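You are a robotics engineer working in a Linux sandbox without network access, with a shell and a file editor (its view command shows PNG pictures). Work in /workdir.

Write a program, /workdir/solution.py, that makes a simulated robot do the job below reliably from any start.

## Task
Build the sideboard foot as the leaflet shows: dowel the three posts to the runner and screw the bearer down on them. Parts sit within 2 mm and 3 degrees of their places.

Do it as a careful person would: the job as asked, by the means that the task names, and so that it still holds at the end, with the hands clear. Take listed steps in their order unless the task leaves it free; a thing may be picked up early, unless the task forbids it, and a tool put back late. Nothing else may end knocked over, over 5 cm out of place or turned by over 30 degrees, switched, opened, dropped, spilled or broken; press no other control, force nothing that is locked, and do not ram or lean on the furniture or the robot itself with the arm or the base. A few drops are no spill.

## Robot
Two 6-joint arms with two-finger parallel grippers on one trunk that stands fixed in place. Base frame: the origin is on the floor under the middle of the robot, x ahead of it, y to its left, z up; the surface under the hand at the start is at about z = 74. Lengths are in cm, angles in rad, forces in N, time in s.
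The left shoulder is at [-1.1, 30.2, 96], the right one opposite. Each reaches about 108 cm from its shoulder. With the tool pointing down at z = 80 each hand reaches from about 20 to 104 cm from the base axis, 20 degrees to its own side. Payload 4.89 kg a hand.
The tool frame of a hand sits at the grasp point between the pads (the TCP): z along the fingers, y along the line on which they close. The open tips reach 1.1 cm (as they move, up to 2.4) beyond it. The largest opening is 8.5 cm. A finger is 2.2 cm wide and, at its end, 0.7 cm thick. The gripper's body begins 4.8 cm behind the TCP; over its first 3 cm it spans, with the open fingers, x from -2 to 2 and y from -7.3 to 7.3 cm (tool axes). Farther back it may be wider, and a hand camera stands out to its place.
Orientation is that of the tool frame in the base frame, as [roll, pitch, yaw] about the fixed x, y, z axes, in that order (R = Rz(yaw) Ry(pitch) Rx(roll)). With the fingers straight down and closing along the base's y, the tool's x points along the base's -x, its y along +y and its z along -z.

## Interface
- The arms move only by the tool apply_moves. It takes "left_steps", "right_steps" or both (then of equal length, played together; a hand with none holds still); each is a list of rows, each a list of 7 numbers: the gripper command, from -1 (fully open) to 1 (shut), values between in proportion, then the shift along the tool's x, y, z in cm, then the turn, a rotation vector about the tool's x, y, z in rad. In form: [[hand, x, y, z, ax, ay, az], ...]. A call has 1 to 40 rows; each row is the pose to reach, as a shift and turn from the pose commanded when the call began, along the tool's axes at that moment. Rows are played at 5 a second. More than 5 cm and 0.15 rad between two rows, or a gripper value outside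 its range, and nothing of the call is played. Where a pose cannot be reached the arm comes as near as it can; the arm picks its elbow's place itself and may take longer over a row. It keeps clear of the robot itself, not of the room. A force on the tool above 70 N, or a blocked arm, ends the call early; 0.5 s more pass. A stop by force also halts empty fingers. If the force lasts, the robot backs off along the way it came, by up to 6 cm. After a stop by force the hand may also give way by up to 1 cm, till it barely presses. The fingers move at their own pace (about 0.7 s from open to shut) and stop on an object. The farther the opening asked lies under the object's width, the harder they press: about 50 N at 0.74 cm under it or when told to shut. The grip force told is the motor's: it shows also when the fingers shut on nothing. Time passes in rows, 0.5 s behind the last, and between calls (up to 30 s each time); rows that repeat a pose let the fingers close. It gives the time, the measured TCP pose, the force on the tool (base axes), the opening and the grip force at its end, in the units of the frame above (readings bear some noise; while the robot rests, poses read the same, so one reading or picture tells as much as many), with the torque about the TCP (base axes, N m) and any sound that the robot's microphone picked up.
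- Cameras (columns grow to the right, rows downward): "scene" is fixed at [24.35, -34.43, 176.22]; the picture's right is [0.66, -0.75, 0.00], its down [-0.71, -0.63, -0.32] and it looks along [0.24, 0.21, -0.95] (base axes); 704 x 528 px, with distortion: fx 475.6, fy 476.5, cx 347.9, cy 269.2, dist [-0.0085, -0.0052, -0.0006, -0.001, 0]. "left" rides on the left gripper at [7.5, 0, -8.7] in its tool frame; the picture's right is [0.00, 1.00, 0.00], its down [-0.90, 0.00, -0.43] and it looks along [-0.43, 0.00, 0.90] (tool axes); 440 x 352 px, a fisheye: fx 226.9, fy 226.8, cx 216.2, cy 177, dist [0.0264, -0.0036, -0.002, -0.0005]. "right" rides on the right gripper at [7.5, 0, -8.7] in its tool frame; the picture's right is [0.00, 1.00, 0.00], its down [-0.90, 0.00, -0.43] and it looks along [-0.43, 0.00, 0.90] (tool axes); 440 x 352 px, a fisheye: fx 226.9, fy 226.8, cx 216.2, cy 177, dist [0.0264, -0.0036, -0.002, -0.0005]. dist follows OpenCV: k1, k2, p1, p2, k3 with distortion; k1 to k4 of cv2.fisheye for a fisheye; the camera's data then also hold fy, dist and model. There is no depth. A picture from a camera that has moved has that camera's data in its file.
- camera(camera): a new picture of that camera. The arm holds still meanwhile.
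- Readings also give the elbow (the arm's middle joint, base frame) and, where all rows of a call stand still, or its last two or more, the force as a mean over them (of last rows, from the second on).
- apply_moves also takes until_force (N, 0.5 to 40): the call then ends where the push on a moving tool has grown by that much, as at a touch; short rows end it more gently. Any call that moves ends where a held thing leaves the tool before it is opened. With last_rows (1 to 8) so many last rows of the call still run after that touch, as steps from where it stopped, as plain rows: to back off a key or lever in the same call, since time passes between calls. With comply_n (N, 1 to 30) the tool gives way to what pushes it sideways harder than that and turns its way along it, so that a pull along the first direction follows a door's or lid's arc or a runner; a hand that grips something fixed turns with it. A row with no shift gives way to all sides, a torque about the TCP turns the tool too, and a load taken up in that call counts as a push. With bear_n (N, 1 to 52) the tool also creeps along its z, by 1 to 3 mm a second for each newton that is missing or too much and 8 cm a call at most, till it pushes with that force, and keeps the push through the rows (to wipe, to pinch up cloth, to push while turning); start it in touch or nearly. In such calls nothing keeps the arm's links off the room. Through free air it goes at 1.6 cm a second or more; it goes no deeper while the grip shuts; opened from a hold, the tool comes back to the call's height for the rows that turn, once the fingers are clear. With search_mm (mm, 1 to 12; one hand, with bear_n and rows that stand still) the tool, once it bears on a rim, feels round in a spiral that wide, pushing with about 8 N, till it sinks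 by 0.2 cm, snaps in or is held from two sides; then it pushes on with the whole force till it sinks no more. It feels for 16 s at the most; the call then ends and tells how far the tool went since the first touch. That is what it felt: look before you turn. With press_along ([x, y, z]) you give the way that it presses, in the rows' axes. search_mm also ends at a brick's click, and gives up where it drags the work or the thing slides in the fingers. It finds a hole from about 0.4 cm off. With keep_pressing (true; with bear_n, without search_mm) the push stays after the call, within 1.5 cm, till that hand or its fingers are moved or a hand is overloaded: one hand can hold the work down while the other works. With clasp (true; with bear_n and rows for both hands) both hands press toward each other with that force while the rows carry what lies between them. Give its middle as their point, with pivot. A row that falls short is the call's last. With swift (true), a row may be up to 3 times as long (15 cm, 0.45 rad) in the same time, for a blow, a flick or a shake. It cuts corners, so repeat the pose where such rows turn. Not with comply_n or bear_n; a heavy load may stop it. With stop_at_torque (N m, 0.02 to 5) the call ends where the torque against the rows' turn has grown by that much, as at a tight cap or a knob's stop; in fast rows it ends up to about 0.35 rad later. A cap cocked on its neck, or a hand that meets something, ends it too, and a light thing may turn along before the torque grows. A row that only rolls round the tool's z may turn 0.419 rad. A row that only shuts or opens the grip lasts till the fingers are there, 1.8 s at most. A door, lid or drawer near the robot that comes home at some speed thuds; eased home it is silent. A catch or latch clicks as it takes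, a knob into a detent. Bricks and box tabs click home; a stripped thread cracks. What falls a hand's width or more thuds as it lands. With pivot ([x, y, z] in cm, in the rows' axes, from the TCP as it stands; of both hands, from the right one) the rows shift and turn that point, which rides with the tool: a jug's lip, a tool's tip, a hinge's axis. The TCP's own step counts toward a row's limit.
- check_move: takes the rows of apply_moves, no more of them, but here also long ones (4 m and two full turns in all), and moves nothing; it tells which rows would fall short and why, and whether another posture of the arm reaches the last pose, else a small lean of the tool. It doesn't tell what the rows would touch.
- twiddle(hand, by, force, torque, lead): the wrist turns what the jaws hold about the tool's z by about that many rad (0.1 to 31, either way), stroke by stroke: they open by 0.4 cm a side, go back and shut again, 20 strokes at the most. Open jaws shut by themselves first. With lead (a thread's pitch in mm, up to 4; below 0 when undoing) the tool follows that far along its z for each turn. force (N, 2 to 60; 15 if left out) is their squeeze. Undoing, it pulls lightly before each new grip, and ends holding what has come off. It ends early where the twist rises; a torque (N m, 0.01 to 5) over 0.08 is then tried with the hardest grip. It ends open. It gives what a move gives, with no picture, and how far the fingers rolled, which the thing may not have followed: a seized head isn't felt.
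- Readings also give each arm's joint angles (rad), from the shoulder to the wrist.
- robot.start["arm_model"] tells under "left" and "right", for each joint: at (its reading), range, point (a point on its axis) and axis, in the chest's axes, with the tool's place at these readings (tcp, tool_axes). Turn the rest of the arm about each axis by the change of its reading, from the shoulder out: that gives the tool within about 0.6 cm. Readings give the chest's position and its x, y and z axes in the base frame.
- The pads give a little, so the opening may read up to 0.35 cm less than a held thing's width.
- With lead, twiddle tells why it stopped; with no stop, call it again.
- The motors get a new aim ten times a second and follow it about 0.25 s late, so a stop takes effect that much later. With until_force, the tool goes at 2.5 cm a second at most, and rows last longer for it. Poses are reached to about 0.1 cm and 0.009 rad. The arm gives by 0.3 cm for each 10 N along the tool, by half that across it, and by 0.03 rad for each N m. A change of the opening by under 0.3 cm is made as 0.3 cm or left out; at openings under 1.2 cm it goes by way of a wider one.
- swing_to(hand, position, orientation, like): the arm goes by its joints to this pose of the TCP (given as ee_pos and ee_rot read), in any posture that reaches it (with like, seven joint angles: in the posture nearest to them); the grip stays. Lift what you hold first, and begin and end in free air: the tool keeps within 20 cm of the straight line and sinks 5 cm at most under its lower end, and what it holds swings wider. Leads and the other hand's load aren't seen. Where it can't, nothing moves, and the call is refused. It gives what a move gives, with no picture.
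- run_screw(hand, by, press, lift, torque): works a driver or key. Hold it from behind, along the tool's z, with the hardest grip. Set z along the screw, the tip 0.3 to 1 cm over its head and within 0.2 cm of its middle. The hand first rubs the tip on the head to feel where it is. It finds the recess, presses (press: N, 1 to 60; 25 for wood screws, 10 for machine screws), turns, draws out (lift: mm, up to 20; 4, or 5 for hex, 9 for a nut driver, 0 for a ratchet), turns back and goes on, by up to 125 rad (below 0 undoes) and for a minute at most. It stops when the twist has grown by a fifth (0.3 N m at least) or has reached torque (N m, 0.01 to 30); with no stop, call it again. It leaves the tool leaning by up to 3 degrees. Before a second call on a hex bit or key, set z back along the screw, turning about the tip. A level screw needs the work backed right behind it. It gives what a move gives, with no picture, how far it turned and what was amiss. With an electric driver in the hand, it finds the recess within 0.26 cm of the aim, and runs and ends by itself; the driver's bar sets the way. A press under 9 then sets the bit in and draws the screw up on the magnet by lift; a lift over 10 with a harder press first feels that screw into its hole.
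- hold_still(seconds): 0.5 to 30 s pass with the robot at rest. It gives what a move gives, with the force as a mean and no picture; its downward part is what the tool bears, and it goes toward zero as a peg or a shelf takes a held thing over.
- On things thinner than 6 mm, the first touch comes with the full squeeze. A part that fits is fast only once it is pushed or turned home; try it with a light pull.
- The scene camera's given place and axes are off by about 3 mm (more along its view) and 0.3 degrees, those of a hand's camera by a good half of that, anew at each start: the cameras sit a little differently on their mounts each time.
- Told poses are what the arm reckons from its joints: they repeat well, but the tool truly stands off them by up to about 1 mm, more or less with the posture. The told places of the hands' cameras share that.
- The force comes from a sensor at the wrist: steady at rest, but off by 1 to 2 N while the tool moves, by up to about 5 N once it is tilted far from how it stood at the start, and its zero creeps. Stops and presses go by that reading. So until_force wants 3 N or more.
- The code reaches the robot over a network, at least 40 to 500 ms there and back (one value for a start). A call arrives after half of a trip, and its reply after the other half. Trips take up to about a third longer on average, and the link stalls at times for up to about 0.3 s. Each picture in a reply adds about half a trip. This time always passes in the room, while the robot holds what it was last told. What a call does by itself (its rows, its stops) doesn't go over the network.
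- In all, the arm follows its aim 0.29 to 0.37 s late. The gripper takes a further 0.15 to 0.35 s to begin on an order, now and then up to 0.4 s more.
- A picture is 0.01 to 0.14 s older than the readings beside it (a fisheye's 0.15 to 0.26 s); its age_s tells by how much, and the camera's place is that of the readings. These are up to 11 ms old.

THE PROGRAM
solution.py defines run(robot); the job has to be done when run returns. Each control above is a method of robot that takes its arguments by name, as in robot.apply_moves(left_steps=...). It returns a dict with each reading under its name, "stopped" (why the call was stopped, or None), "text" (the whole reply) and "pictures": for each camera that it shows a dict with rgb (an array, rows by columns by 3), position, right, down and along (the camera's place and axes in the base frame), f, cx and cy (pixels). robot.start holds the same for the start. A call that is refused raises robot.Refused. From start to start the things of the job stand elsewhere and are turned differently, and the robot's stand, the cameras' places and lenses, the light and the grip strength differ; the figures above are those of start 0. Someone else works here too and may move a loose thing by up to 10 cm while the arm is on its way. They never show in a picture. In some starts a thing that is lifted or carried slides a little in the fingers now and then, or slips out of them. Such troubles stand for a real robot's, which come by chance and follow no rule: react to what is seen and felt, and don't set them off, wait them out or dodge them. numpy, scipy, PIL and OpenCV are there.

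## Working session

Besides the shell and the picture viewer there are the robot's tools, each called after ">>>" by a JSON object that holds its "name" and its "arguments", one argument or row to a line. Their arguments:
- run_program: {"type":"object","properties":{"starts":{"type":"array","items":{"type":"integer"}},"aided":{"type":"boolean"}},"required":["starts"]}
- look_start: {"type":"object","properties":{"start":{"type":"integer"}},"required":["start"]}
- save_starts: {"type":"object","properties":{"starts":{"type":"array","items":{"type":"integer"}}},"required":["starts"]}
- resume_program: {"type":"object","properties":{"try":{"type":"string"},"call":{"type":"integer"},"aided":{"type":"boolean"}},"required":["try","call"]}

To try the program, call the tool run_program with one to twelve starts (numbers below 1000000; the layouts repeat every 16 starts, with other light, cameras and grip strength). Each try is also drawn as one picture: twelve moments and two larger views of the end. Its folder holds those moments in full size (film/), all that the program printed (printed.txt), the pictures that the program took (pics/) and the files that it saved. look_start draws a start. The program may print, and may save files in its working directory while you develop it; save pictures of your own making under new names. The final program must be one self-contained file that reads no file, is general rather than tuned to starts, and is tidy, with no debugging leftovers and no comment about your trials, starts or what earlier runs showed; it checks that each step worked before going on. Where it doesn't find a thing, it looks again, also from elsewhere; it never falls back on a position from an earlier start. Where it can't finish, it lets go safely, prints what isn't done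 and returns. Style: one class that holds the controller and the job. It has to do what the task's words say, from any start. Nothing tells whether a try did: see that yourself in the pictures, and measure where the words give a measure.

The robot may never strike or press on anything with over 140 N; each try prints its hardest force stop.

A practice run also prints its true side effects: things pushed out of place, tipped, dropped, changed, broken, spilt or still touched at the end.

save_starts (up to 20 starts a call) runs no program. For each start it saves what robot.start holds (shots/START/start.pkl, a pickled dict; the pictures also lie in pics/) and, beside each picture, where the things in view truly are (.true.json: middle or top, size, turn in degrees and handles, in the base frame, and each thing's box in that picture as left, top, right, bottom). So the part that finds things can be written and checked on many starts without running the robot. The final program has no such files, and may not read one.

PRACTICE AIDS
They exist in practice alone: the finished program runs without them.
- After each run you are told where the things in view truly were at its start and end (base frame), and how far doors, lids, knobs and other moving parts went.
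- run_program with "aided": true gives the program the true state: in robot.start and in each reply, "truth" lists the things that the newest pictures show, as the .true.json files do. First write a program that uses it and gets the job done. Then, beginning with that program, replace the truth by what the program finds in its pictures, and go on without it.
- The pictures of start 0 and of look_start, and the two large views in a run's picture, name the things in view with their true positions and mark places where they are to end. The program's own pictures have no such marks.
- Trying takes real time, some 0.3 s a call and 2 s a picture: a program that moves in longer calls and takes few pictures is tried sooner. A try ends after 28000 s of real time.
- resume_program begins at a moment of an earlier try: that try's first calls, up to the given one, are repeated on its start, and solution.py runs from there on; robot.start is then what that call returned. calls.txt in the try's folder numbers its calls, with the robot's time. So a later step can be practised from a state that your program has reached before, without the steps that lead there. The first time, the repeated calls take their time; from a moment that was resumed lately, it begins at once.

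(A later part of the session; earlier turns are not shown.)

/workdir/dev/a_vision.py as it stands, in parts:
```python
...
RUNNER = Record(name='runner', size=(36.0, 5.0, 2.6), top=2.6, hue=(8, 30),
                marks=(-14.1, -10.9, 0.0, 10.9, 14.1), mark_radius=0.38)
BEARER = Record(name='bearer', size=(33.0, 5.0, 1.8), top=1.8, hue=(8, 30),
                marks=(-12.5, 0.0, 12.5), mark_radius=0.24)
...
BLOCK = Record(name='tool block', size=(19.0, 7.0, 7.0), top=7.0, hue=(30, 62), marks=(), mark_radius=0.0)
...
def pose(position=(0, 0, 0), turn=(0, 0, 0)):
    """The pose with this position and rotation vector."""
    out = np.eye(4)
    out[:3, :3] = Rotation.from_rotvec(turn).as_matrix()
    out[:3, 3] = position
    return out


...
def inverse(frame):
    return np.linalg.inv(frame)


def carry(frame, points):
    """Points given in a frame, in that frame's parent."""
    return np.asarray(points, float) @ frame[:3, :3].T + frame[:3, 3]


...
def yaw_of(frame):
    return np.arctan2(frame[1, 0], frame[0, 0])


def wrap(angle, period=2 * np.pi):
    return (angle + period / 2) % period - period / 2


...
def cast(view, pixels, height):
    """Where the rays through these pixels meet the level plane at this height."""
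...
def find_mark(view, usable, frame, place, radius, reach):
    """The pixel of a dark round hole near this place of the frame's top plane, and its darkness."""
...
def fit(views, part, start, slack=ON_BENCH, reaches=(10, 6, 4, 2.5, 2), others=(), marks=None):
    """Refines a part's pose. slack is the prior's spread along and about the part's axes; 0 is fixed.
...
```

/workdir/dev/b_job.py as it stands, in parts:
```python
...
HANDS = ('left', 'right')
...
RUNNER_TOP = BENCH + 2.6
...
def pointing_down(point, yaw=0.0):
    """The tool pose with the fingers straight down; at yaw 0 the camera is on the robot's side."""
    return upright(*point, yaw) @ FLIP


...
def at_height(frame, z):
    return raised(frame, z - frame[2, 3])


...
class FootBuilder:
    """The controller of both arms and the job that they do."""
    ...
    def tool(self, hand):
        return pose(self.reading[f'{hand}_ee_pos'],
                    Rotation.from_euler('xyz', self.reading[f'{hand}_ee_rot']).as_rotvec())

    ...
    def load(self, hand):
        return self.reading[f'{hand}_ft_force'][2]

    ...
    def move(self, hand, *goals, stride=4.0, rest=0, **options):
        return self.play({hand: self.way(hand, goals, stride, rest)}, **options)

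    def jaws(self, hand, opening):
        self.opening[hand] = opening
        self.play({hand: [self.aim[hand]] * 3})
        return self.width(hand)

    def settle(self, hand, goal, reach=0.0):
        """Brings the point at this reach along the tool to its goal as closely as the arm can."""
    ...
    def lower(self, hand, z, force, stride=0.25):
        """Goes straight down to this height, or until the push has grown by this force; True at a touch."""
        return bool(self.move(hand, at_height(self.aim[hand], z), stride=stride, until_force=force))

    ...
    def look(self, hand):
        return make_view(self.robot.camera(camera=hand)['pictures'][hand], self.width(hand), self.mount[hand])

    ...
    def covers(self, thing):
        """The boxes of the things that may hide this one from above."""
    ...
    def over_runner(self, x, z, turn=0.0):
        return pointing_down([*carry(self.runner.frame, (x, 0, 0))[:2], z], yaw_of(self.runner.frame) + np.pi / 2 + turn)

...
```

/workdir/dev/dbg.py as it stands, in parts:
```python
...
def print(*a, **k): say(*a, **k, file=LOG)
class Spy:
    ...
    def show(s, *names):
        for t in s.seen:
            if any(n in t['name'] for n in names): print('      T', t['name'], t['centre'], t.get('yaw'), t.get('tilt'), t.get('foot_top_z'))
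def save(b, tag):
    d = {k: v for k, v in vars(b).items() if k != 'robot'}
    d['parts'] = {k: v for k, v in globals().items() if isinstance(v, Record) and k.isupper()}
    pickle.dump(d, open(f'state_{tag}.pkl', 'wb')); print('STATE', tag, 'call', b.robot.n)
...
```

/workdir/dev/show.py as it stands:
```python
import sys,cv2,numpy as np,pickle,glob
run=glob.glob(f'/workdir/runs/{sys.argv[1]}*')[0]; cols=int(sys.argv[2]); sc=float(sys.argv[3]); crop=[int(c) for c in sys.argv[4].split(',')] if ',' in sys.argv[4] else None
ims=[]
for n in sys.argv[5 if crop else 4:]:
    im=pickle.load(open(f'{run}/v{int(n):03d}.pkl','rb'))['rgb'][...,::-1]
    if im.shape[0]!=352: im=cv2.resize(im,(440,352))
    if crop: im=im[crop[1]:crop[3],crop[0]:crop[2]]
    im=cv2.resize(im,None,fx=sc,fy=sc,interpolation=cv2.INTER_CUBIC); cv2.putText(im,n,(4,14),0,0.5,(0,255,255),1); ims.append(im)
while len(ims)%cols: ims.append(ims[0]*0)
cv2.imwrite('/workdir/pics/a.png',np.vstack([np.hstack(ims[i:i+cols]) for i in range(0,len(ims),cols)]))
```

```bash
cd /workdir && cat > dev/e11.py <<'EOF'
def run(robot):
    r = Spy(robot); b = FootBuilder(r); load(b, '/workdir/runs/018_start5/state_m.pkl', 369)
    b.aim = {h: b.tool(h) for h in HANDS}; R = 'right'; reach = 18.97
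    def screw(**kw):
        b.reading = r.run_screw(hand=R, **kw); b.aim[R] = b.tool(R); print(b.reading['right_ee_rot'], b.reading['right_ft_torque'], 'left', b.reading['left_ee_pos'], b.reading['left_ee_rot'], b.reading['left_ft_force'], b.reading['left_ft_torque'], b.reading['left_width'])
    def side():
        views = []
        for turn in (0, 0.6, -0.6):
            T = b.over_runner(0, 86, turn) @ pose((7 if turn else 6, 0, 0)) @ pose(turn=(0, -0.6, 0))
            b.move('left', T, rest=2); views.append(b.look('left'))
        for vs in ([views[0]], [views[1]], [views[2]], views):
            ru = fit(vs, RUNNER, b.runner.frame, reaches=(6, 4, 3, 2, 2), others=b.covers(b.runner), marks=()); print('runner', round(ru.quality, 2), ru.frame[:2, 3], round(np.degrees(yaw_of(ru.frame)), 2), end=' | ')
            for p in b.posts:
                s = fit(vs, p.part, ru.frame @ inverse(b.runner.frame) @ p.frame, (.3, .3, 0, 0, 0, .3), reaches=(3, 3, 2, 2), others=[(BEARER.size, b.bearer.frame)], marks=())
                print(p.part.name[0], round(s.quality, 2), round(np.degrees(wrap(yaw_of(s.frame) - yaw_of(ru.frame), np.pi)), 2), carry(inverse(ru.frame), s.frame[:3, 3])[:2], end=' | ')
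            print()
        b.move('left', b.over_runner(0, 86) @ pose((6, 0, 0)) @ pose(turn=(0, -0.6, 0)))
        return ru
    def grip(pitch, back=0):
        z = RUNNER_TOP + 0.35 + 1.1 * np.cos(pitch)
        depth = min(1.5, ((82.6 - z) * np.cos(pitch) - 2.25) / np.sin(pitch) - 2.5)
        return b.over_runner(0, z) @ pose((-depth, 0, 0)) @ pose(turn=(0, pitch - np.pi / 2, 0)) @ pose((0, 0, -2.2 - back))
    ph = np.radians(38); x = 0
    side(); b.move('left', grip(ph, 5), rest=2)
    b.move('left', grip(ph, 0.3), stride=.5, until_force=6); b.settle('left', grip(ph, 0.3), 1.0); b.look('left'); b.jaws('left', 0); b.look('left')
    v = b.look(R); px, dark = find_mark(v, v.usable, b.bearer.frame, np.array([x, 0, .8]), .24, 1.5); p = cast(v, px, 84.3); print(p, dark, carry(inverse(b.bearer.frame), p))
    over = pointing_down([*p[:2], 84.4 + reach + 4.1 + .5])
    b.move(R, over, stride=2, rest=1); b.settle(R, over, reach + 4); b.look(R)
    screw(by=125, press=35, lift=15); b.look('left'); r.show('wood screw', 'foot r', 'foot b')
    b.move(R, at_height(b.aim[R], 108)); b.move(R, pointing_down([*carry(b.bearer.frame, (x, 0, 0))[:2], 110]) @ pose((-5, 0, 0)), rest=2); b.look(R)
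    b.jaws('left', 6.5); b.move('left', grip(ph, 5), stride=1)
    b.move(R, at_height(b.aim[R], 116), at_height(b.home, 116))
    side()
    b.move(R, at_height(b.home, 103), rest=2); v = b.look(R); r.show('electric', 'block')
    s = fit([v], BLOCK, b.block.frame, reaches=(6, 4, 3, 2), others=b.covers(b.block)); print('block', s.quality, s.sought, s.frame[:3, 3], b.block.frame[:3, 3], np.degrees([yaw_of(s.frame), yaw_of(b.block.frame)]))
    b.move(R, at_height(b.home, 100.6), stride=1, rest=1); b.settle(R, at_height(b.home, 100.6), reach); b.look(R); save(b, 'r')
    b.lower(R, 93.0, 6, .3); b.look(R); r.show('electric', 'block')
    if b.tool(R)[2, 3] < 94:
        b.jaws(R, 7); b.look(R); b.move(R, at_height(b.aim[R], 102), stride=1, rest=2); b.look(R); r.show('electric', 'block')
EOF
cat dev/a_vision.py dev/b_job.py dev/dbg.py dev/e11.py > solution.py; grep -h "lower\|pressed\|jaws" runs/00[789]_start5/log.txt | cut -c1-170 | head -70
```

```text
#41 t68 r lower<take_dowel<set_dowel [ 33.81 -31.97  80.65] F [0.  0.  0.1] w 2.44 g 0 
#43 t71 r jaws<take_dowel<set_dowel [ 33.86 -32.06  80.69] F [0.2 0.2 0.2] w 0.76 g 47 
#66 t101 r jaws<steps<set_dowel [50.9   8.09 79.94] F [-0.1  0.7  0.9] w 2.44 g 0 
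#68 t105 r jaws<steps<set_dowel [50.87  8.08 82.25] F [ 0.4 -0.5 -0.4] w 0.0 g 35 
#69 t108 r lower<steps<set_dowel [50.88  8.09 81.05] F [ 0.3 -0.1  1.4] w 0.0 g 37 stopped in row 12 (right hand): the force on the tool changed by as much as was asked; 
#85 t131 r lower<take_dowel<set_dowel [ 34.13 -34.98  80.6 ] F [0.2 0.  0.5] w 2.41 g 0 
#86 t133 r jaws<take_dowel<set_dowel [ 34.12 -34.97  80.59] F [ 0.3 -0.1  0.7] w 0.79 g 47 
#94 t146 r lower<push_dowel<set_dowel [50.55  4.9  79.83] F [-0.2 -0.4 -0.9] w 0.76 g 47 stopped in row 20 (right hand): the force on the tool changed by as much as was a
#96 t148 r jaws<push_dowel<set_dowel [50.58  4.9  79.92] F [0.5 0.  0.5] w 2.41 g 0 
#98 t151 r jaws<push_dowel<set_dowel [50.57  4.94 83.1 ] F [-0.2  0.2 -0.6] w 0.0 g 35 
#99 t156 r lower<push_dowel<set_dowel [50.73  5.06 80.85] F [-1.1 -1.  22.4] w 0.0 g 37 
#100 t158 r lower<push_dowel<set_dowel [50.67  5.12 80.73] F [-2.9  1.1 24.3] w 0.0 g 37 
#102 t161 r jaws [50.53  4.97 84.06] F [ 0.5 -0.6 -0.2] w 8.51 g 0 
#107 t174 r jaws<press [50.6   4.93 82.83] F [ 0.9 -0.4  1. ] w 0.0 g 38 
#108 t176 r lower<press [50.65  4.9  80.75] F [0.2 0.2 1.2] w 0.0 g 37 stopped in row 10 (right hand): the force on the tool changed by as much as was asked; the commande
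pressed 78.0
#111 t183 r jaws [50.63  4.89 84.11] F [ 0.3  0.9 -0.4] w 8.51 g 0 
#117 t195 l lower<take_post<set_post [42.87 24.55 78.51] F [-0.5 -0.4 -0.3] w 7.66 g 0 
#118 t198 l jaws<take_post<set_post [42.86 24.55 78.51] F [-0.3 -0.5 -0.3] w 5.61 g 47 
#149 t239 l jaws<steps<set_post [50.73  6.47 80.36] F [-0.3  0.  -0.7] w 8.05 g 0 
#152 t243 l jaws<steps<set_post [50.52  6.51 87.01] F [-0.5 -0.3 -1.3] w 0.0 g 38 
#153 t246 l lower<steps<set_post [50.55  6.48 85.46] F [-0.9 -0.7  0.3] w 0.0 g 38 stopped in row 13 (left hand): the force on the tool changed by as much as was asked; t
#167 t267 l jaws<steps<set_post [50.47  6.51 90.01] F [-0.3 -0.3 -1.2] w 8.48 g 0 
#173 t277 r lower<take_dowel<set_dowel [ 37.04 -34.84  80.66] F [0.5 0.  0.1] w 2.41 g 0 
#174 t279 r jaws<take_dowel<set_dowel [ 37.05 -34.84  80.59] F [0.4 0.1 0.5] w 0.76 g 47 
#182 t290 r lower<push_dowel<set_dowel [49.73 -5.96 80.06] F [0.4 0.  0.2] w 0.76 g 47 stopped in row 12 (right hand): the force on the tool changed by as much as was ask
#184 t292 r jaws<push_dowel<set_dowel [49.73 -5.96 80.06] F [-0.3  0.   0.6] w 2.44 g 0 
#186 t295 r jaws<press<push_dowel<set_dowel [49.69 -5.99 82.51] F [ 0.7  0.2 -0.3] w 0.0 g 35 
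#187 t297 r lower<press<push_dowel<set_dowel [49.73 -5.97 81.16] F [-0.1  0.1  0.5] w 0.0 g 37 stopped in row 7 (right hand): the force on the tool changed by as much as 
pressed 78.01
#196 t314 l lower<take_post<set_post [56.84 23.83 78.58] F [-0.6 -0.1 -0.8] w 6.01 g 0 
#198 t317 l jaws<take_post<set_post [56.85 23.74 78.52] F [-0.6 -0.3 -0.8] w 3.99 g 46 
#209 t333 l lower<push_post<set_post [49.77 -6.   81.66] F [-2.8  2.4 14.6] w 3.99 g 46 
#210 t335 l jaws<push_post<set_post [49.76 -6.   81.66] F [ 0.   0.2 -0.8] w 6.01 g 0 
#212 t339 l jaws<press<push_post<set_post [49.73 -5.98 87.09] F [ 0.  -0.2 -1.6] w 0.0 g 38 
#213 t342 l lower<press<push_post<set_post [49.73 -5.99 85.56] F [-0.9 -0.3 -0.1] w 0.0 g 36 stopped in row 9 (left hand): the force on the tool changed by as much as was
pressed 82.68
#222 t357 r lower<take_dowel<set_dowel [ 37.23 -37.71  80.55] F [ 0.2 -0.1  0.5] w 2.41 g 0 
#227 t364 r jaws<take_dowel<set_dowel [ 37.32 -37.66  80.54] F [ 0.5 -0.4  0.6] w 0.79 g 47 
#235 t375 r lower<push_dowel<set_dowel [ 49.   -16.87  79.98] F [ 1.1 -0.6  0.9] w 0.76 g 46 stopped in row 12 (right hand): the force on the tool changed by as much as w
#237 t377 r jaws<push_dowel<set_dowel [ 49.   -16.87  79.97] F [ 0.8 -0.8  0.9] w 2.44 g 0 
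#239 t380 r jaws<press<push_dowel<set_dowel [ 48.98 -16.85  82.53] F [ 0.7 -0.8 -0.1] w 0.0 g 35 
#240 t382 r lower<press<push_dowel<set_dowel [ 49.   -16.87  81.11] F [ 0.  -0.6  1.3] w 0.0 g 38 stopped in row 7 (right hand): the force on the tool changed by as much 
pressed 78.02
#248 t394 r lower<take_dowel<set_dowel [ 34.56 -40.87  80.6 ] F [ 0.3 -0.7  1.2] w 2.41 g 0 
#249 t396 r jaws<take_dowel<set_dowel [ 34.56 -40.87  80.6 ] F [ 0.1 -0.1  1. ] w 0.79 g 47 
#258 t408 r lower<push_dowel<set_dowel [ 48.67 -19.98  79.97] F [ 1.1 -0.1 -1.9] w 0.76 g 47 stopped in row 12 (right hand): the force on the tool changed by as much as w
#260 t410 r jaws<push_dowel<set_dowel [ 48.67 -19.99  80.05] F [ 0.2 -0.2  0.7] w 2.44 g 0 
#262 t413 r jaws<press<push_dowel<set_dowel [ 48.7  -19.96  82.55] F [ 0.8 -0.3 -0.1] w 0.0 g 35 
#263 t416 r lower<press<push_dowel<set_dowel [ 48.71 -19.94  81.1 ] F [0.3 0.5 0.6] w 0.0 g 35 stopped in row 8 (right hand): the force on the tool changed by as much as 
pressed 78.01
#272 t433 l lower<take_post<set_post [67.67 11.76 78.59] F [-0.2  0.8 -0.9] w 7.69 g 0 
#273 t435 l jaws<take_post<set_post [67.66 11.76 78.59] F [-0.2  0.6 -0.9] w 5.61 g 46 
#281 t447 l lower<push_post<set_post [ 48.63 -18.41  81.95] F [ 0.1  0.2 -2.3] w 5.61 g 46 stopped in row 14 (left hand): the force on the tool changed by as much as was 
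#282 t449 l jaws<push_post<set_post [ 48.64 -18.4   81.95] F [ 0.2  0.4 -1.1] w 7.66 g 0 
#284 t453 l jaws<press<push_post<set_post [ 48.71 -18.38  87.03] F [-0.1  0.3 -1.9] w 0.0 g 34 
#285 t455 l lower<press<push_post<set_post [ 48.73 -18.4   85.73] F [ 0.2  0.8 -0.3] w 0.0 g 37 stopped in row 8 (left hand): the force on the tool changed by as much as 
pressed 82.66
#298 t476 l lower<set_bearer [37.27 -2.59 76.44] F [ 0.2  0.3 -0.9] w 7.49 g 0 
#299 t478 l jaws<set_bearer [37.26 -2.58 76.44] F [-0.6  0.9 -0.8] w 5.02 g 46 
#305 t487 l lower<set_bearer [49.58 -5.94 85.03] F [ 0.1  0.4 -2.8] w 5.02 g 46 stopped in row 8 (left hand): the force on the tool changed by as much as was asked; the c
#306 t489 l jaws<set_bearer [49.58 -5.94 85.03] F [ 0.2  0.2 -0.8] w 7.52 g 0 
#316 t509 r lower<take_driver [ 53.71 -36.69  93.56] F [ 0.2 -0.1  0.8] w 7.03 g 0 
#318 t513 r jaws<take_driver [ 53.68 -36.61  93.58] F [ 0.5 -0.3  1.3] w 4.19 g 46 
```

>>> {"name": "resume_program", "arguments": {
  "try": "018_start5",
  "call": 369,
  "aided": true
}}

```text
start 5: the program ran to its end; ended at 921 s after 44 calls; force stops 0; side effects: none; picture: runs/019_start5/film.png
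truly, at the start (base frame, cm): foot runner middle [49.8, -6.0, 75.3], turned -94.0 degrees; wide post middle [42.8, 24.5, 77.0], turned 179.0 degrees; narrow post middle [56.9, 23.7, 77.0], turned -178.0 degrees; wide post middle [67.6, 11.7, 77.0], turned 158.0 degrees; foot bearer middle [37.3, -2.6, 74.9], turned -79.0 degrees; wooden dowel middle [33.8, -32.1, 77.8], turned -85.0 degrees; wooden dowel middle [34.1, -35.1, 77.8], turned -85.0 degrees; wood screw middle [34.4, -38.1, 76.6], turned -85.0 degrees; wooden dowel middle [34.6, -41.1, 77.8], turned -85.0 degrees; wood screw middle [36.9, -31.9, 76.6], turned -85.0 degrees; wooden dowel middle [37.1, -34.9, 77.8], turned -85.0 degrees; wooden dowel middle [37.3, -37.8, 77.8], turned -85.0 degrees; wood screw middle [37.6, -40.8, 76.6], turned -85.0 degrees; cross screwdriver middle [50.3, -44.4, 84.1], turned -114.0 degrees; electric cross screwdriver middle [53.7, -36.7, 89.9], turned -114.0 degrees; way bar (green end pushed in: it drives in; red: o middle [53.3, -36.5, 84.8], slid to 0.5 (shut -0.5, open 0.5)
truly, at the end (base frame, cm): foot runner middle [49.5, -6.0, 75.3], turned -94.0 degrees; wide post middle [50.4, 6.4, 79.6], turned -150.0 degrees; narrow post middle [49.5, -6.0, 79.6], turned 49.0 degrees; wide post middle [48.6, -18.5, 79.6], turned -89.0 degrees; foot bearer middle [49.5, -6.0, 83.5], turned -94.0 degrees; wood screw middle [50.4, 6.4, 82.2], turned -127.0 degrees; electric cross screwdriver middle [53.8, -36.5, 89.9], turned -114.0 degrees; way bar (green end pushed in: it drives in; red: o middle [53.3, -36.4, 84.8], slid to 0.5 (shut -0.5, open 0.5); cross screwdriver middle [50.3, -44.4, 84.1], turned -114.0 degrees; electric cross screwdriver shaft middle [53.7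, -36.7, 79.5], turned to -15852.2 degrees (shut 0.0, open 360.0); tool block middle [52.0, -40.7, 77.5], turned -114.0 degrees; screw stand middle [35.7, -36.1, 75.9], turned -87.0 degrees; foot leaflet middle [84.1, -22.3, 87.3], turned -97.0 degrees
truly, parts that move: way bar (green end pushed in: it drives in; red: o slides from -5 (shut) to 5 (open) mm: 5 at the start, 5 to 5 on the way, 5 at the end; electric cross screwdriver shaft turns from 0 (shut) to 360 (open) degrees: -0 at the start, -15852.2 to -0 on the way, -15852.2 at the end
```

```bash
cd /workdir && grep -v "^#.* side \|pic l side" runs/019_start5/log.txt | cut -c1-220; grep "pic" runs/019_start5/log.txt | cut -d' ' -f1,3 | tr '\n' ' '
```

```text
runner 1.0 [49.7  -6.04] -94.37 | n 1.0 -0.19 [-0.08  0.13] | w 0.97 0.12 [-12.66   0.15] | w 0.97 -0.34 [12.58  0.14] | 
runner 0.99 [49.68 -5.98] -94.49 | n 0.98 -1.55 [-0.08  0.11] | w 0.93 0.11 [-12.61   0.11] | w 1.0 0.5 [12.51  0.13] | 
runner 0.99 [49.64 -6.03] -94.45 | n 0.97 -1.54 [0.05 0.12] | w 1.0 0.51 [-12.57   0.16] | w 1.0 -0.21 [12.59  0.09] | 
runner 0.99 [49.68 -6.01] -94.44 | n 0.96 -1.95 [0.   0.03] | w 0.97 0.16 [-12.56   0.11] | w 0.98 -0.25 [12.53  0.09] | 
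#377 t841 l  [43.95 -5.59 82.26] F [ 0.   4.3 -4.3] w 6.53 g 0 
#378 t844 l  [47.68 -5.89 79.38] F [-0.4  4.1 -5.1] w 6.53 g 0 
#379 pic l 
#380 t846 l jaws [47.67 -5.87 79.38] F [-2.1  3.7 -4.9] w 3.99 g 47 
#381 pic l 
#382 pic r 
[49.57 -5.89 84.3 ] 0.3005453050136566 [-0.12 -0.11  0.8 ]
#383 t848 r  [ 49.62  -5.87 108.02] F [ 1.3  0.  -2.6] w 4.19 g 45 
#384 t850 r settle [ 49.68  -5.76 108.02] F [ 1.2 -0.1 -2.2] w 4.19 g 46 
#385 pic r 
#386 t882 r screw [ 49.57  -5.99 103.31] F [ 1.3 -0.6 -2.6] w 4.19 g 46 the twist has grown
      | heard: click
      | turned: 0.0
      | stopped: the twist has grown
[-3.141, 0.009, -3.115] [-0.04, 0.12, 0.01] left [47.63, -5.88, 79.37] [3.136, 0.911, 3.06] [-1.7, 4.0, -5.1] [-0.77, -0.64, -0.78] 3.99
#387 pic l 
      T foot runner [49.5, -6.0, 75.3] -94.0 180 [74.0, 76.6]
      T foot bearer [49.5, -6.0, 83.5] -94.0 180 [82.6, 84.4]
#388 t883 r  [ 49.56  -5.99 107.99] F [ 1.6  0.5 -3.3] w 4.19 g 46 
#389 t885 r  [ 54.59  -5.96 109.99] F [-0.1 -0.6 -2. ] w 4.19 g 46 
#390 pic r 
#391 t888 l jaws [47.63 -5.87 79.36] F [-0.7  3.  -5.3] w 6.53 g 0 
#392 t889 l  [43.98 -5.6  82.22] F [-0.1  2.8 -5.8] w 6.53 g 0 
#393 t892 r  [ 53.55 -36.64 116.03] F [ 0.4  0.5 -3. ] w 4.19 g 46 
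runner 1.0 [49.58 -6.05] -94.01 | n 1.0 -0.62 [-0.03  0.21] | w 0.97 0.02 [-12.64   0.17] | w 0.99 -0.29 [12.59  0.16] | 
runner 0.99 [49.61 -6.01] -94.09 | n 0.98 -0.4 [-0.1   0.13] | w 0.95 0.1 [-12.63   0.1 ] | w 1.0 0.12 [12.52  0.14] | 
runner 0.99 [49.58 -6.07] -94.03 | n 0.97 -0.37 [0.07 0.12] | w 1.0 0.31 [-12.55   0.16] | w 0.96 -0.27 [12.63  0.1 ] | 
runner 1.0 [49.59 -6.04] -94.04 | n 0.87 -1.05 [-0.    0.02] | w 0.98 0.01 [-12.55   0.11] | w 0.98 -0.43 [12.53  0.1 ] | 
#401 t904 r  [ 53.74 -36.66 103.04] F [ 0.3  0.2 -1.9] w 4.19 g 46 
#402 pic r 
      T electric cross screwdriver [53.7, -36.8, 99.4] -114.0 1 [92.6, 106.1]
      T electric cross screwdriver shaft [53.7, -37.0, 89.0] None None None
      T tool block [52.0, -40.6, 77.5] -114.0 0 [74.0, 81.0]
block 1.0 51 [ 52.03 -40.57  77.5 ] [ 51.82 -40.55  77.5 ] [-114.06 -113.74]
#403 t906 r  [ 53.78 -36.66 100.62] F [ 0.3  0.4 -2. ] w 4.19 g 45 
#404 t907 r settle [ 53.64 -36.57 100.65] F [ 1.1  0.  -1.9] w 4.19 g 46 
#405 t908 r settle [ 53.74 -36.53 100.61] F [ 1.1  0.3 -2.3] w 4.19 g 46 
#406 pic r 
STATE r call 406
#407 t914 r lower [ 53.68 -36.47  94.23] F [ 1.7  1.7 -0.1] w 4.19 g 46 
#408 t915 r lower [ 53.72 -36.42  93.61] F [ 1.1  0.5 -1.8] w 4.19 g 45 stopped in row 4 (right hand): the force on the tool changed by as much as was asked; the commanded pose now lies on the row's line, as far along as
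#409 pic r 
      T electric cross screwdriver [53.7, -36.6, 89.9] -114.0 1 [83.2, 96.6]
      T electric cross screwdriver shaft [53.7, -36.8, 79.5] None None None
      T tool block [52.0, -40.7, 77.5] -114.0 0 [74.0, 81.0]
#410 t917 r jaws [ 53.68 -36.56  93.63] F [0.8 0.4 1.3] w 7.03 g 0 
#411 pic r 
#412 t920 r  [ 53.74 -36.52 102.02] F [0.7 0.  0.1] w 7.03 g 0 
#413 pic r 
      T electric cross screwdriver [53.8, -36.5, 89.9] -114.0 1 [83.1, 96.7]
      T electric cross screwdriver shaft [53.7, -36.7, 79.5] None None None
      T tool block [52.0, -40.7, 77.5] -114.0 0 [74.0, 81.0]
#371 l #373 l #375 l #379 l #381 l #382 r #385 r #387 l #390 r #395 l #397 l #399 l #402 r #406 r #409 r #411 r #413 r 
```

```bash
cd /workdir && python3 dev/show.py 019 4 3.2 160,90,270,200 382 385 390 402 406 409 411 413 && cp pics/a.png pics/b.png && python3 dev/show.py 019 3 1.1 371 373 375 381 382 390 402 406 413
```

```text
(no output)
```

View /workdir/pics/b.png

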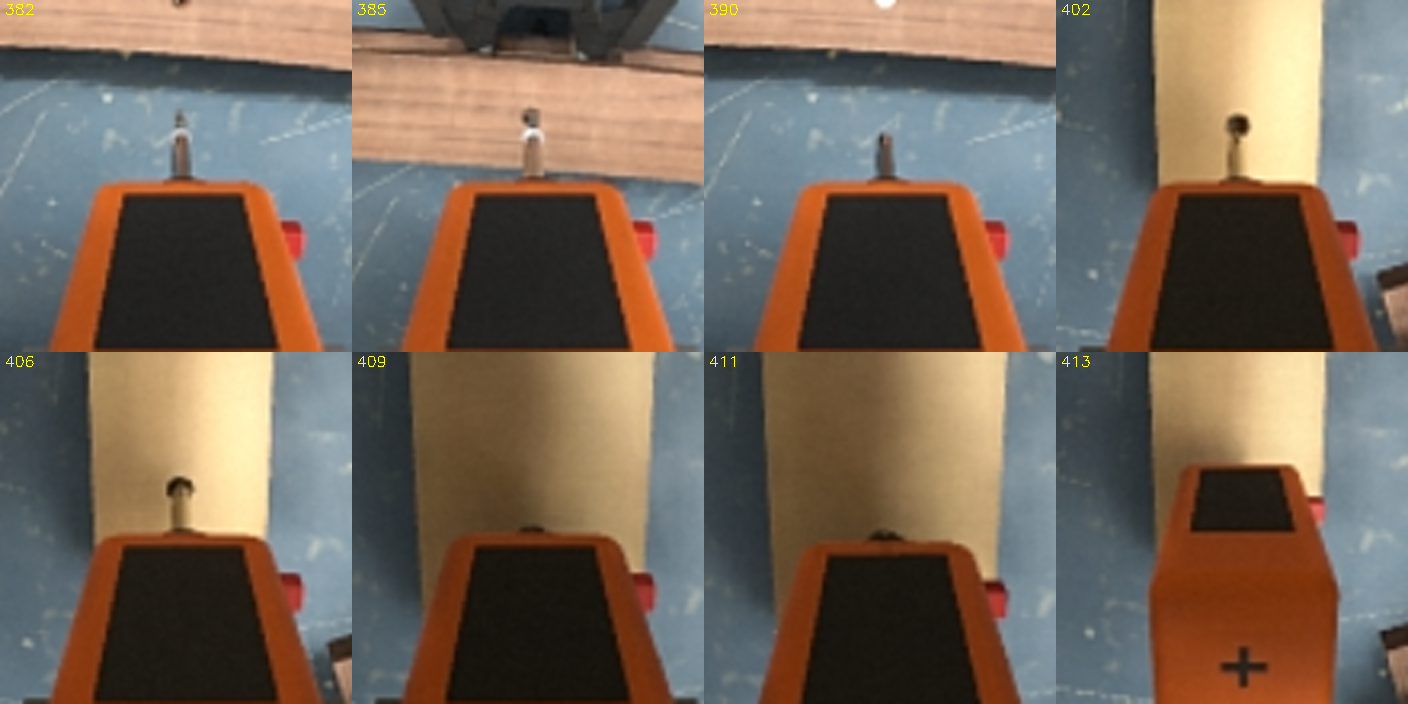

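View /workdir/pics/a.png

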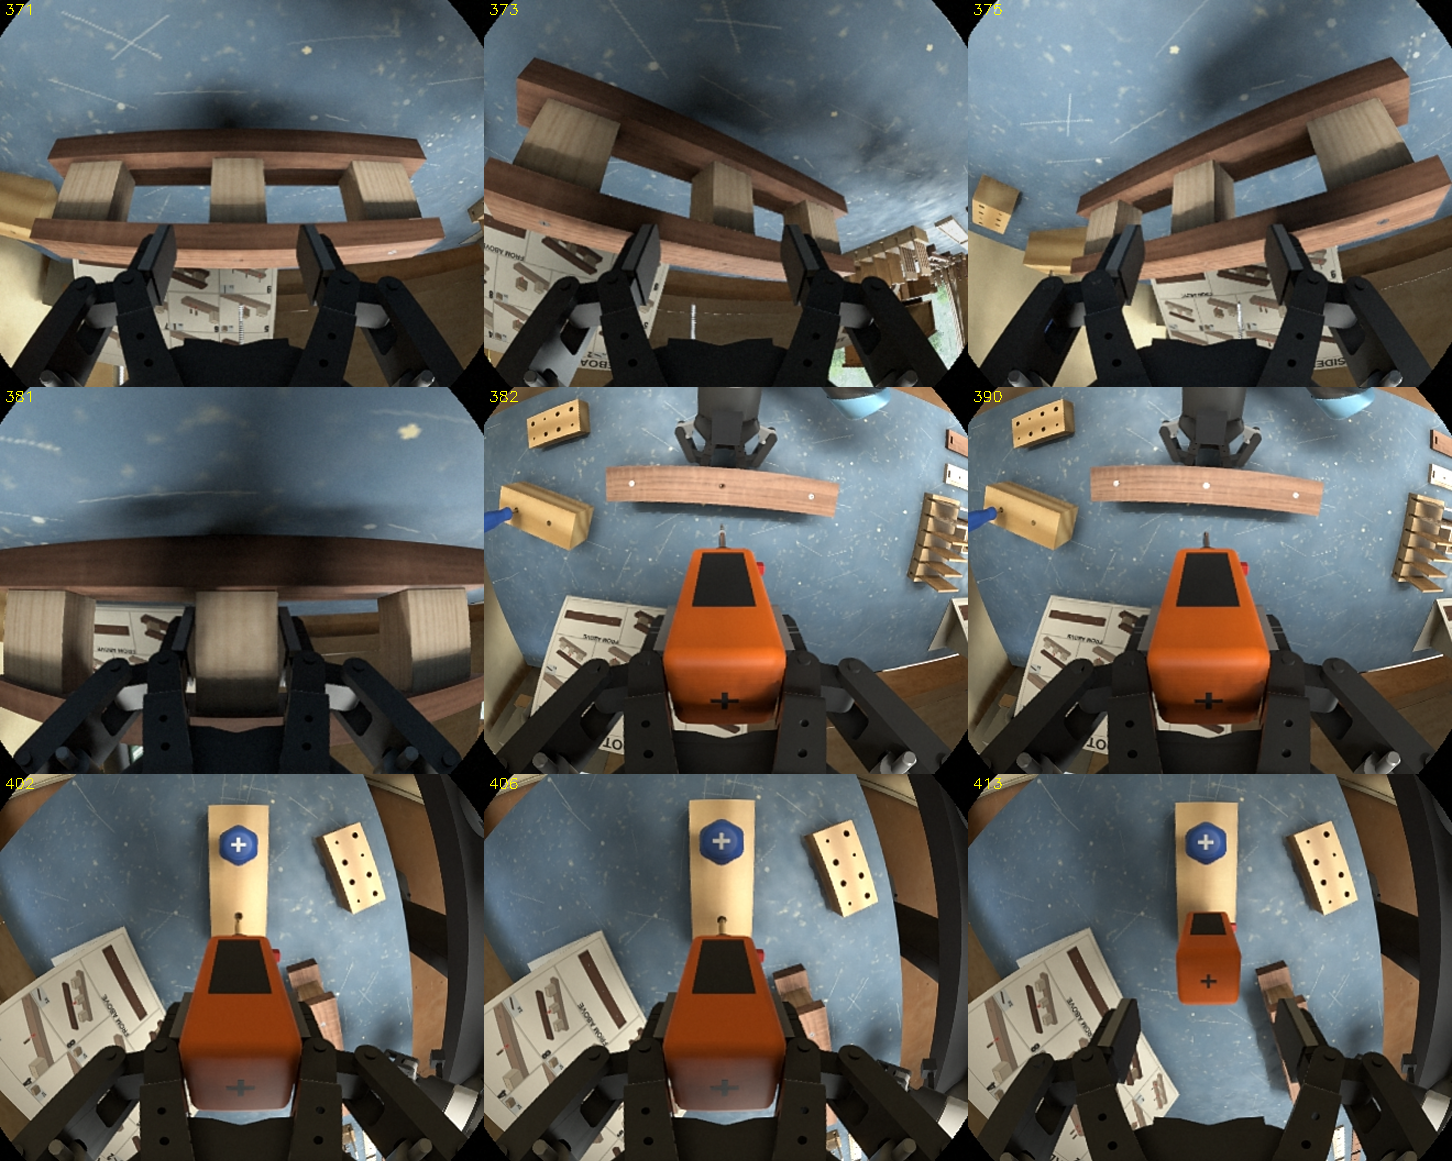

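```bash
cd /workdir && grep -h "calibration\|^runner\|^post\|^load\|^bearer\|^driver\|^slots" runs/00[789]_start5/log.txt runs/006*/log.txt runs/006*/printed.txt 2>/dev/null | cut -c1-200 | head -50; cat dev/e8.py | head -30; grep -h -A3 "row" runs/01[56]*/log.txt runs/01[56]*/printed.txt 2>/dev/null | grep -v "^#" | cut -c1-300 | head -12
```

```text
runner [50.02 -6.2  75.3 ] -94.1763864721263 0.5651658767772512
bearer [37.07 -2.84 74.9 ] -79.69600832063668 0.5236294896030246
driver [ 53.51 -36.71  91.25] -113.7392646020413 
calibration left 26 0.0990276675288955
post narrow post 0.721627408993576 [57.05 23.47]
post wide post 0.7272727272727273 [42.9  24.51]
post wide post 0.774798927613941 [67.74 11.67]
calibration right 24 0.08501788131446948
slots {(-4.5, -1.5): -0.08, (-4.5, 1.5): 0.34, (-1.5, -1.5): 0.0, (-1.5, 1.5): 0.02, (1.5, -1.5): 0.31, (1.5, 1.5): 0.05, (4.5, -1.5): 0.09, (4.5, 1.5): 0.28}
runner 0.9887640449438202 {0.0, -14.1, -10.9} in hand [0.01 0.   2.89]
runner 0.9896907216494846 {0.0, 10.9, -10.9} in hand [0.02 0.   2.79]
post 1.0 {0.0}
load 0.9857142857142858 70 {0.0} [ 0.    0.06 -0.11] [9.67 0.   0.  ]
load 1.0 70 {0.0} [-0.01 -0.03  0.01] [ 1.41 -0.    0.  ]
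runner 1.0 {0.0, 10.9}
runner 0.990990990990991 {0.0, 10.9, 14.1} in hand [-0.02  0.    2.79]
post 1.0 {0.0}
load 1.0 55 {0.0} [ 0.    0.05 -0.08] [13.71 -0.   -0.  ]
load 1.0 55 {0.0} [-0.    0.07 -0.01] [-5.87 -0.   -0.  ]
runner 1.0 {10.9, 14.1}
runner 0.9880952380952381 {10.9, 14.1} in hand [0.03 0.   2.74]
runner 0.9878048780487805 {14.1} in hand [-0.03  0.    2.8 ]
post 1.0 {0.0}
load 1.0 70 {0.0} [-0.01  0.07 -0.18] [11.92  0.   -0.  ]
load 0.9857142857142858 70 {0.0} [-0.    0.01  0.02] [ 1.86 -0.    0.  ]
runner 1.0 set()
bearer 0.828125 {0.0, -12.5, 12.5}
load 0.9 20 {0.0} [0.04 0.01 0.09] [ 0.    7.02 -4.08]
load 1.0 20 {0.0} [-0.03 -0.01 -0.04] [ 0.   -5.12  4.34]
bearer 0.796875 {0.0, -12.5, 12.5} [array([-12.52,  -0.04,   8.2 ]), array([-0.02, -0.01,  8.2 ]), array([12.48,  0.02,  8.2 ])]
driver 0.7975206611570248 [ 53.67 -36.63  91.25]
def run(robot):
    r = Spy(robot); r.last = robot.start; b = FootBuilder(r)
    b.move('right', pointing_down([50, -55, 110])); b.move('left', pointing_down([48, -5, 100]))
    print(robot.start['arm_model']['left'])
    for y in (-18, -9, -1):
        print('y', y, ' cols x=43,46,49,52,55')
        for a in (-40, -25, -13, 0, 10, 18):
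            out = []
            for x in (43, 46, 49, 52, 55):
                best = '--'
                for phi in (20, 26, 32, 38, 44, 50):
                    G = lambda p, back: pointing_down([x, y, 79.2], np.radians(a)) @ pose(turn=(0, -np.radians(90 - p), 0)) @ pose((0, 0, -back))
                    rows = [inverse(b.aim['left']) @ T for T in (raised(G(phi + 25, 7), 2), G(phi + 8, 6), G(phi, 3), G(phi, 1))]
                    res = robot.check_move(left_steps=[[-1, *T[:3, 3].tolist(), *turn_of(T).tolist()] for T in rows])
                    if 'every row' in res['text']: best = phi; break
                out.append(best)
            print('  heading', a, *out)
{'stopped': None, 'text': "left hand would fall short: row 1, 2, 3 (row 1: the arm would meet the robot's body; short by 0.3 cm and 0.017 rad; no clear posture reaches the last pose from here; it does with the tool turned by [-0.14, 0.035, -0.506] rad about the base axes)", 'left hand would fall sho
42
   -18
   -13
   left hand would fall short: row 1, 2, 3 (row 1: the arm would meet the robot's body; short by 0.3 cm and 0.017 rad; no clear posture reaches the last pose from here; it does with the tool turned by [-0.14, 0.035, -0.506] rad about the base axes)
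   left hand would fall short: row 2, 3 (row 2: the arm would meet the robot's body; short by 4.4 cm and 0.0 rad; no clear posture reaches the last pose from here; it does with the tool turned by [0.052, 0.262, 0.0] rad about the base axes)
   left hand would fall short: row 3 (row 3: the arm would meet the robot's body; short by 4.2 cm and 0.0 rad; no clear posture reaches the last pose from here; it does with the tool turned by [-0.052, 0.209, -0.157] rad about the base axes)
42
   -18
   18
   left hand would fall short: row 1, 2, 3 (row 1: the arm would meet the robot's body; short by 6.1 cm and 0.332 rad; no clear posture reaches the last pose from here; it does with the tool turned by [-0.209, 0.314, -0.349] rad about the base axes)
   left hand would fall short: row 1, 2, 3 (row 1: the arm would meet the other arm; short by 4.8 cm and 0.244 rad; no clear posture reaches the last pose from here; it does with the tool turned by [-0.244, 0.314, -0.349] rad about the base axes)
```

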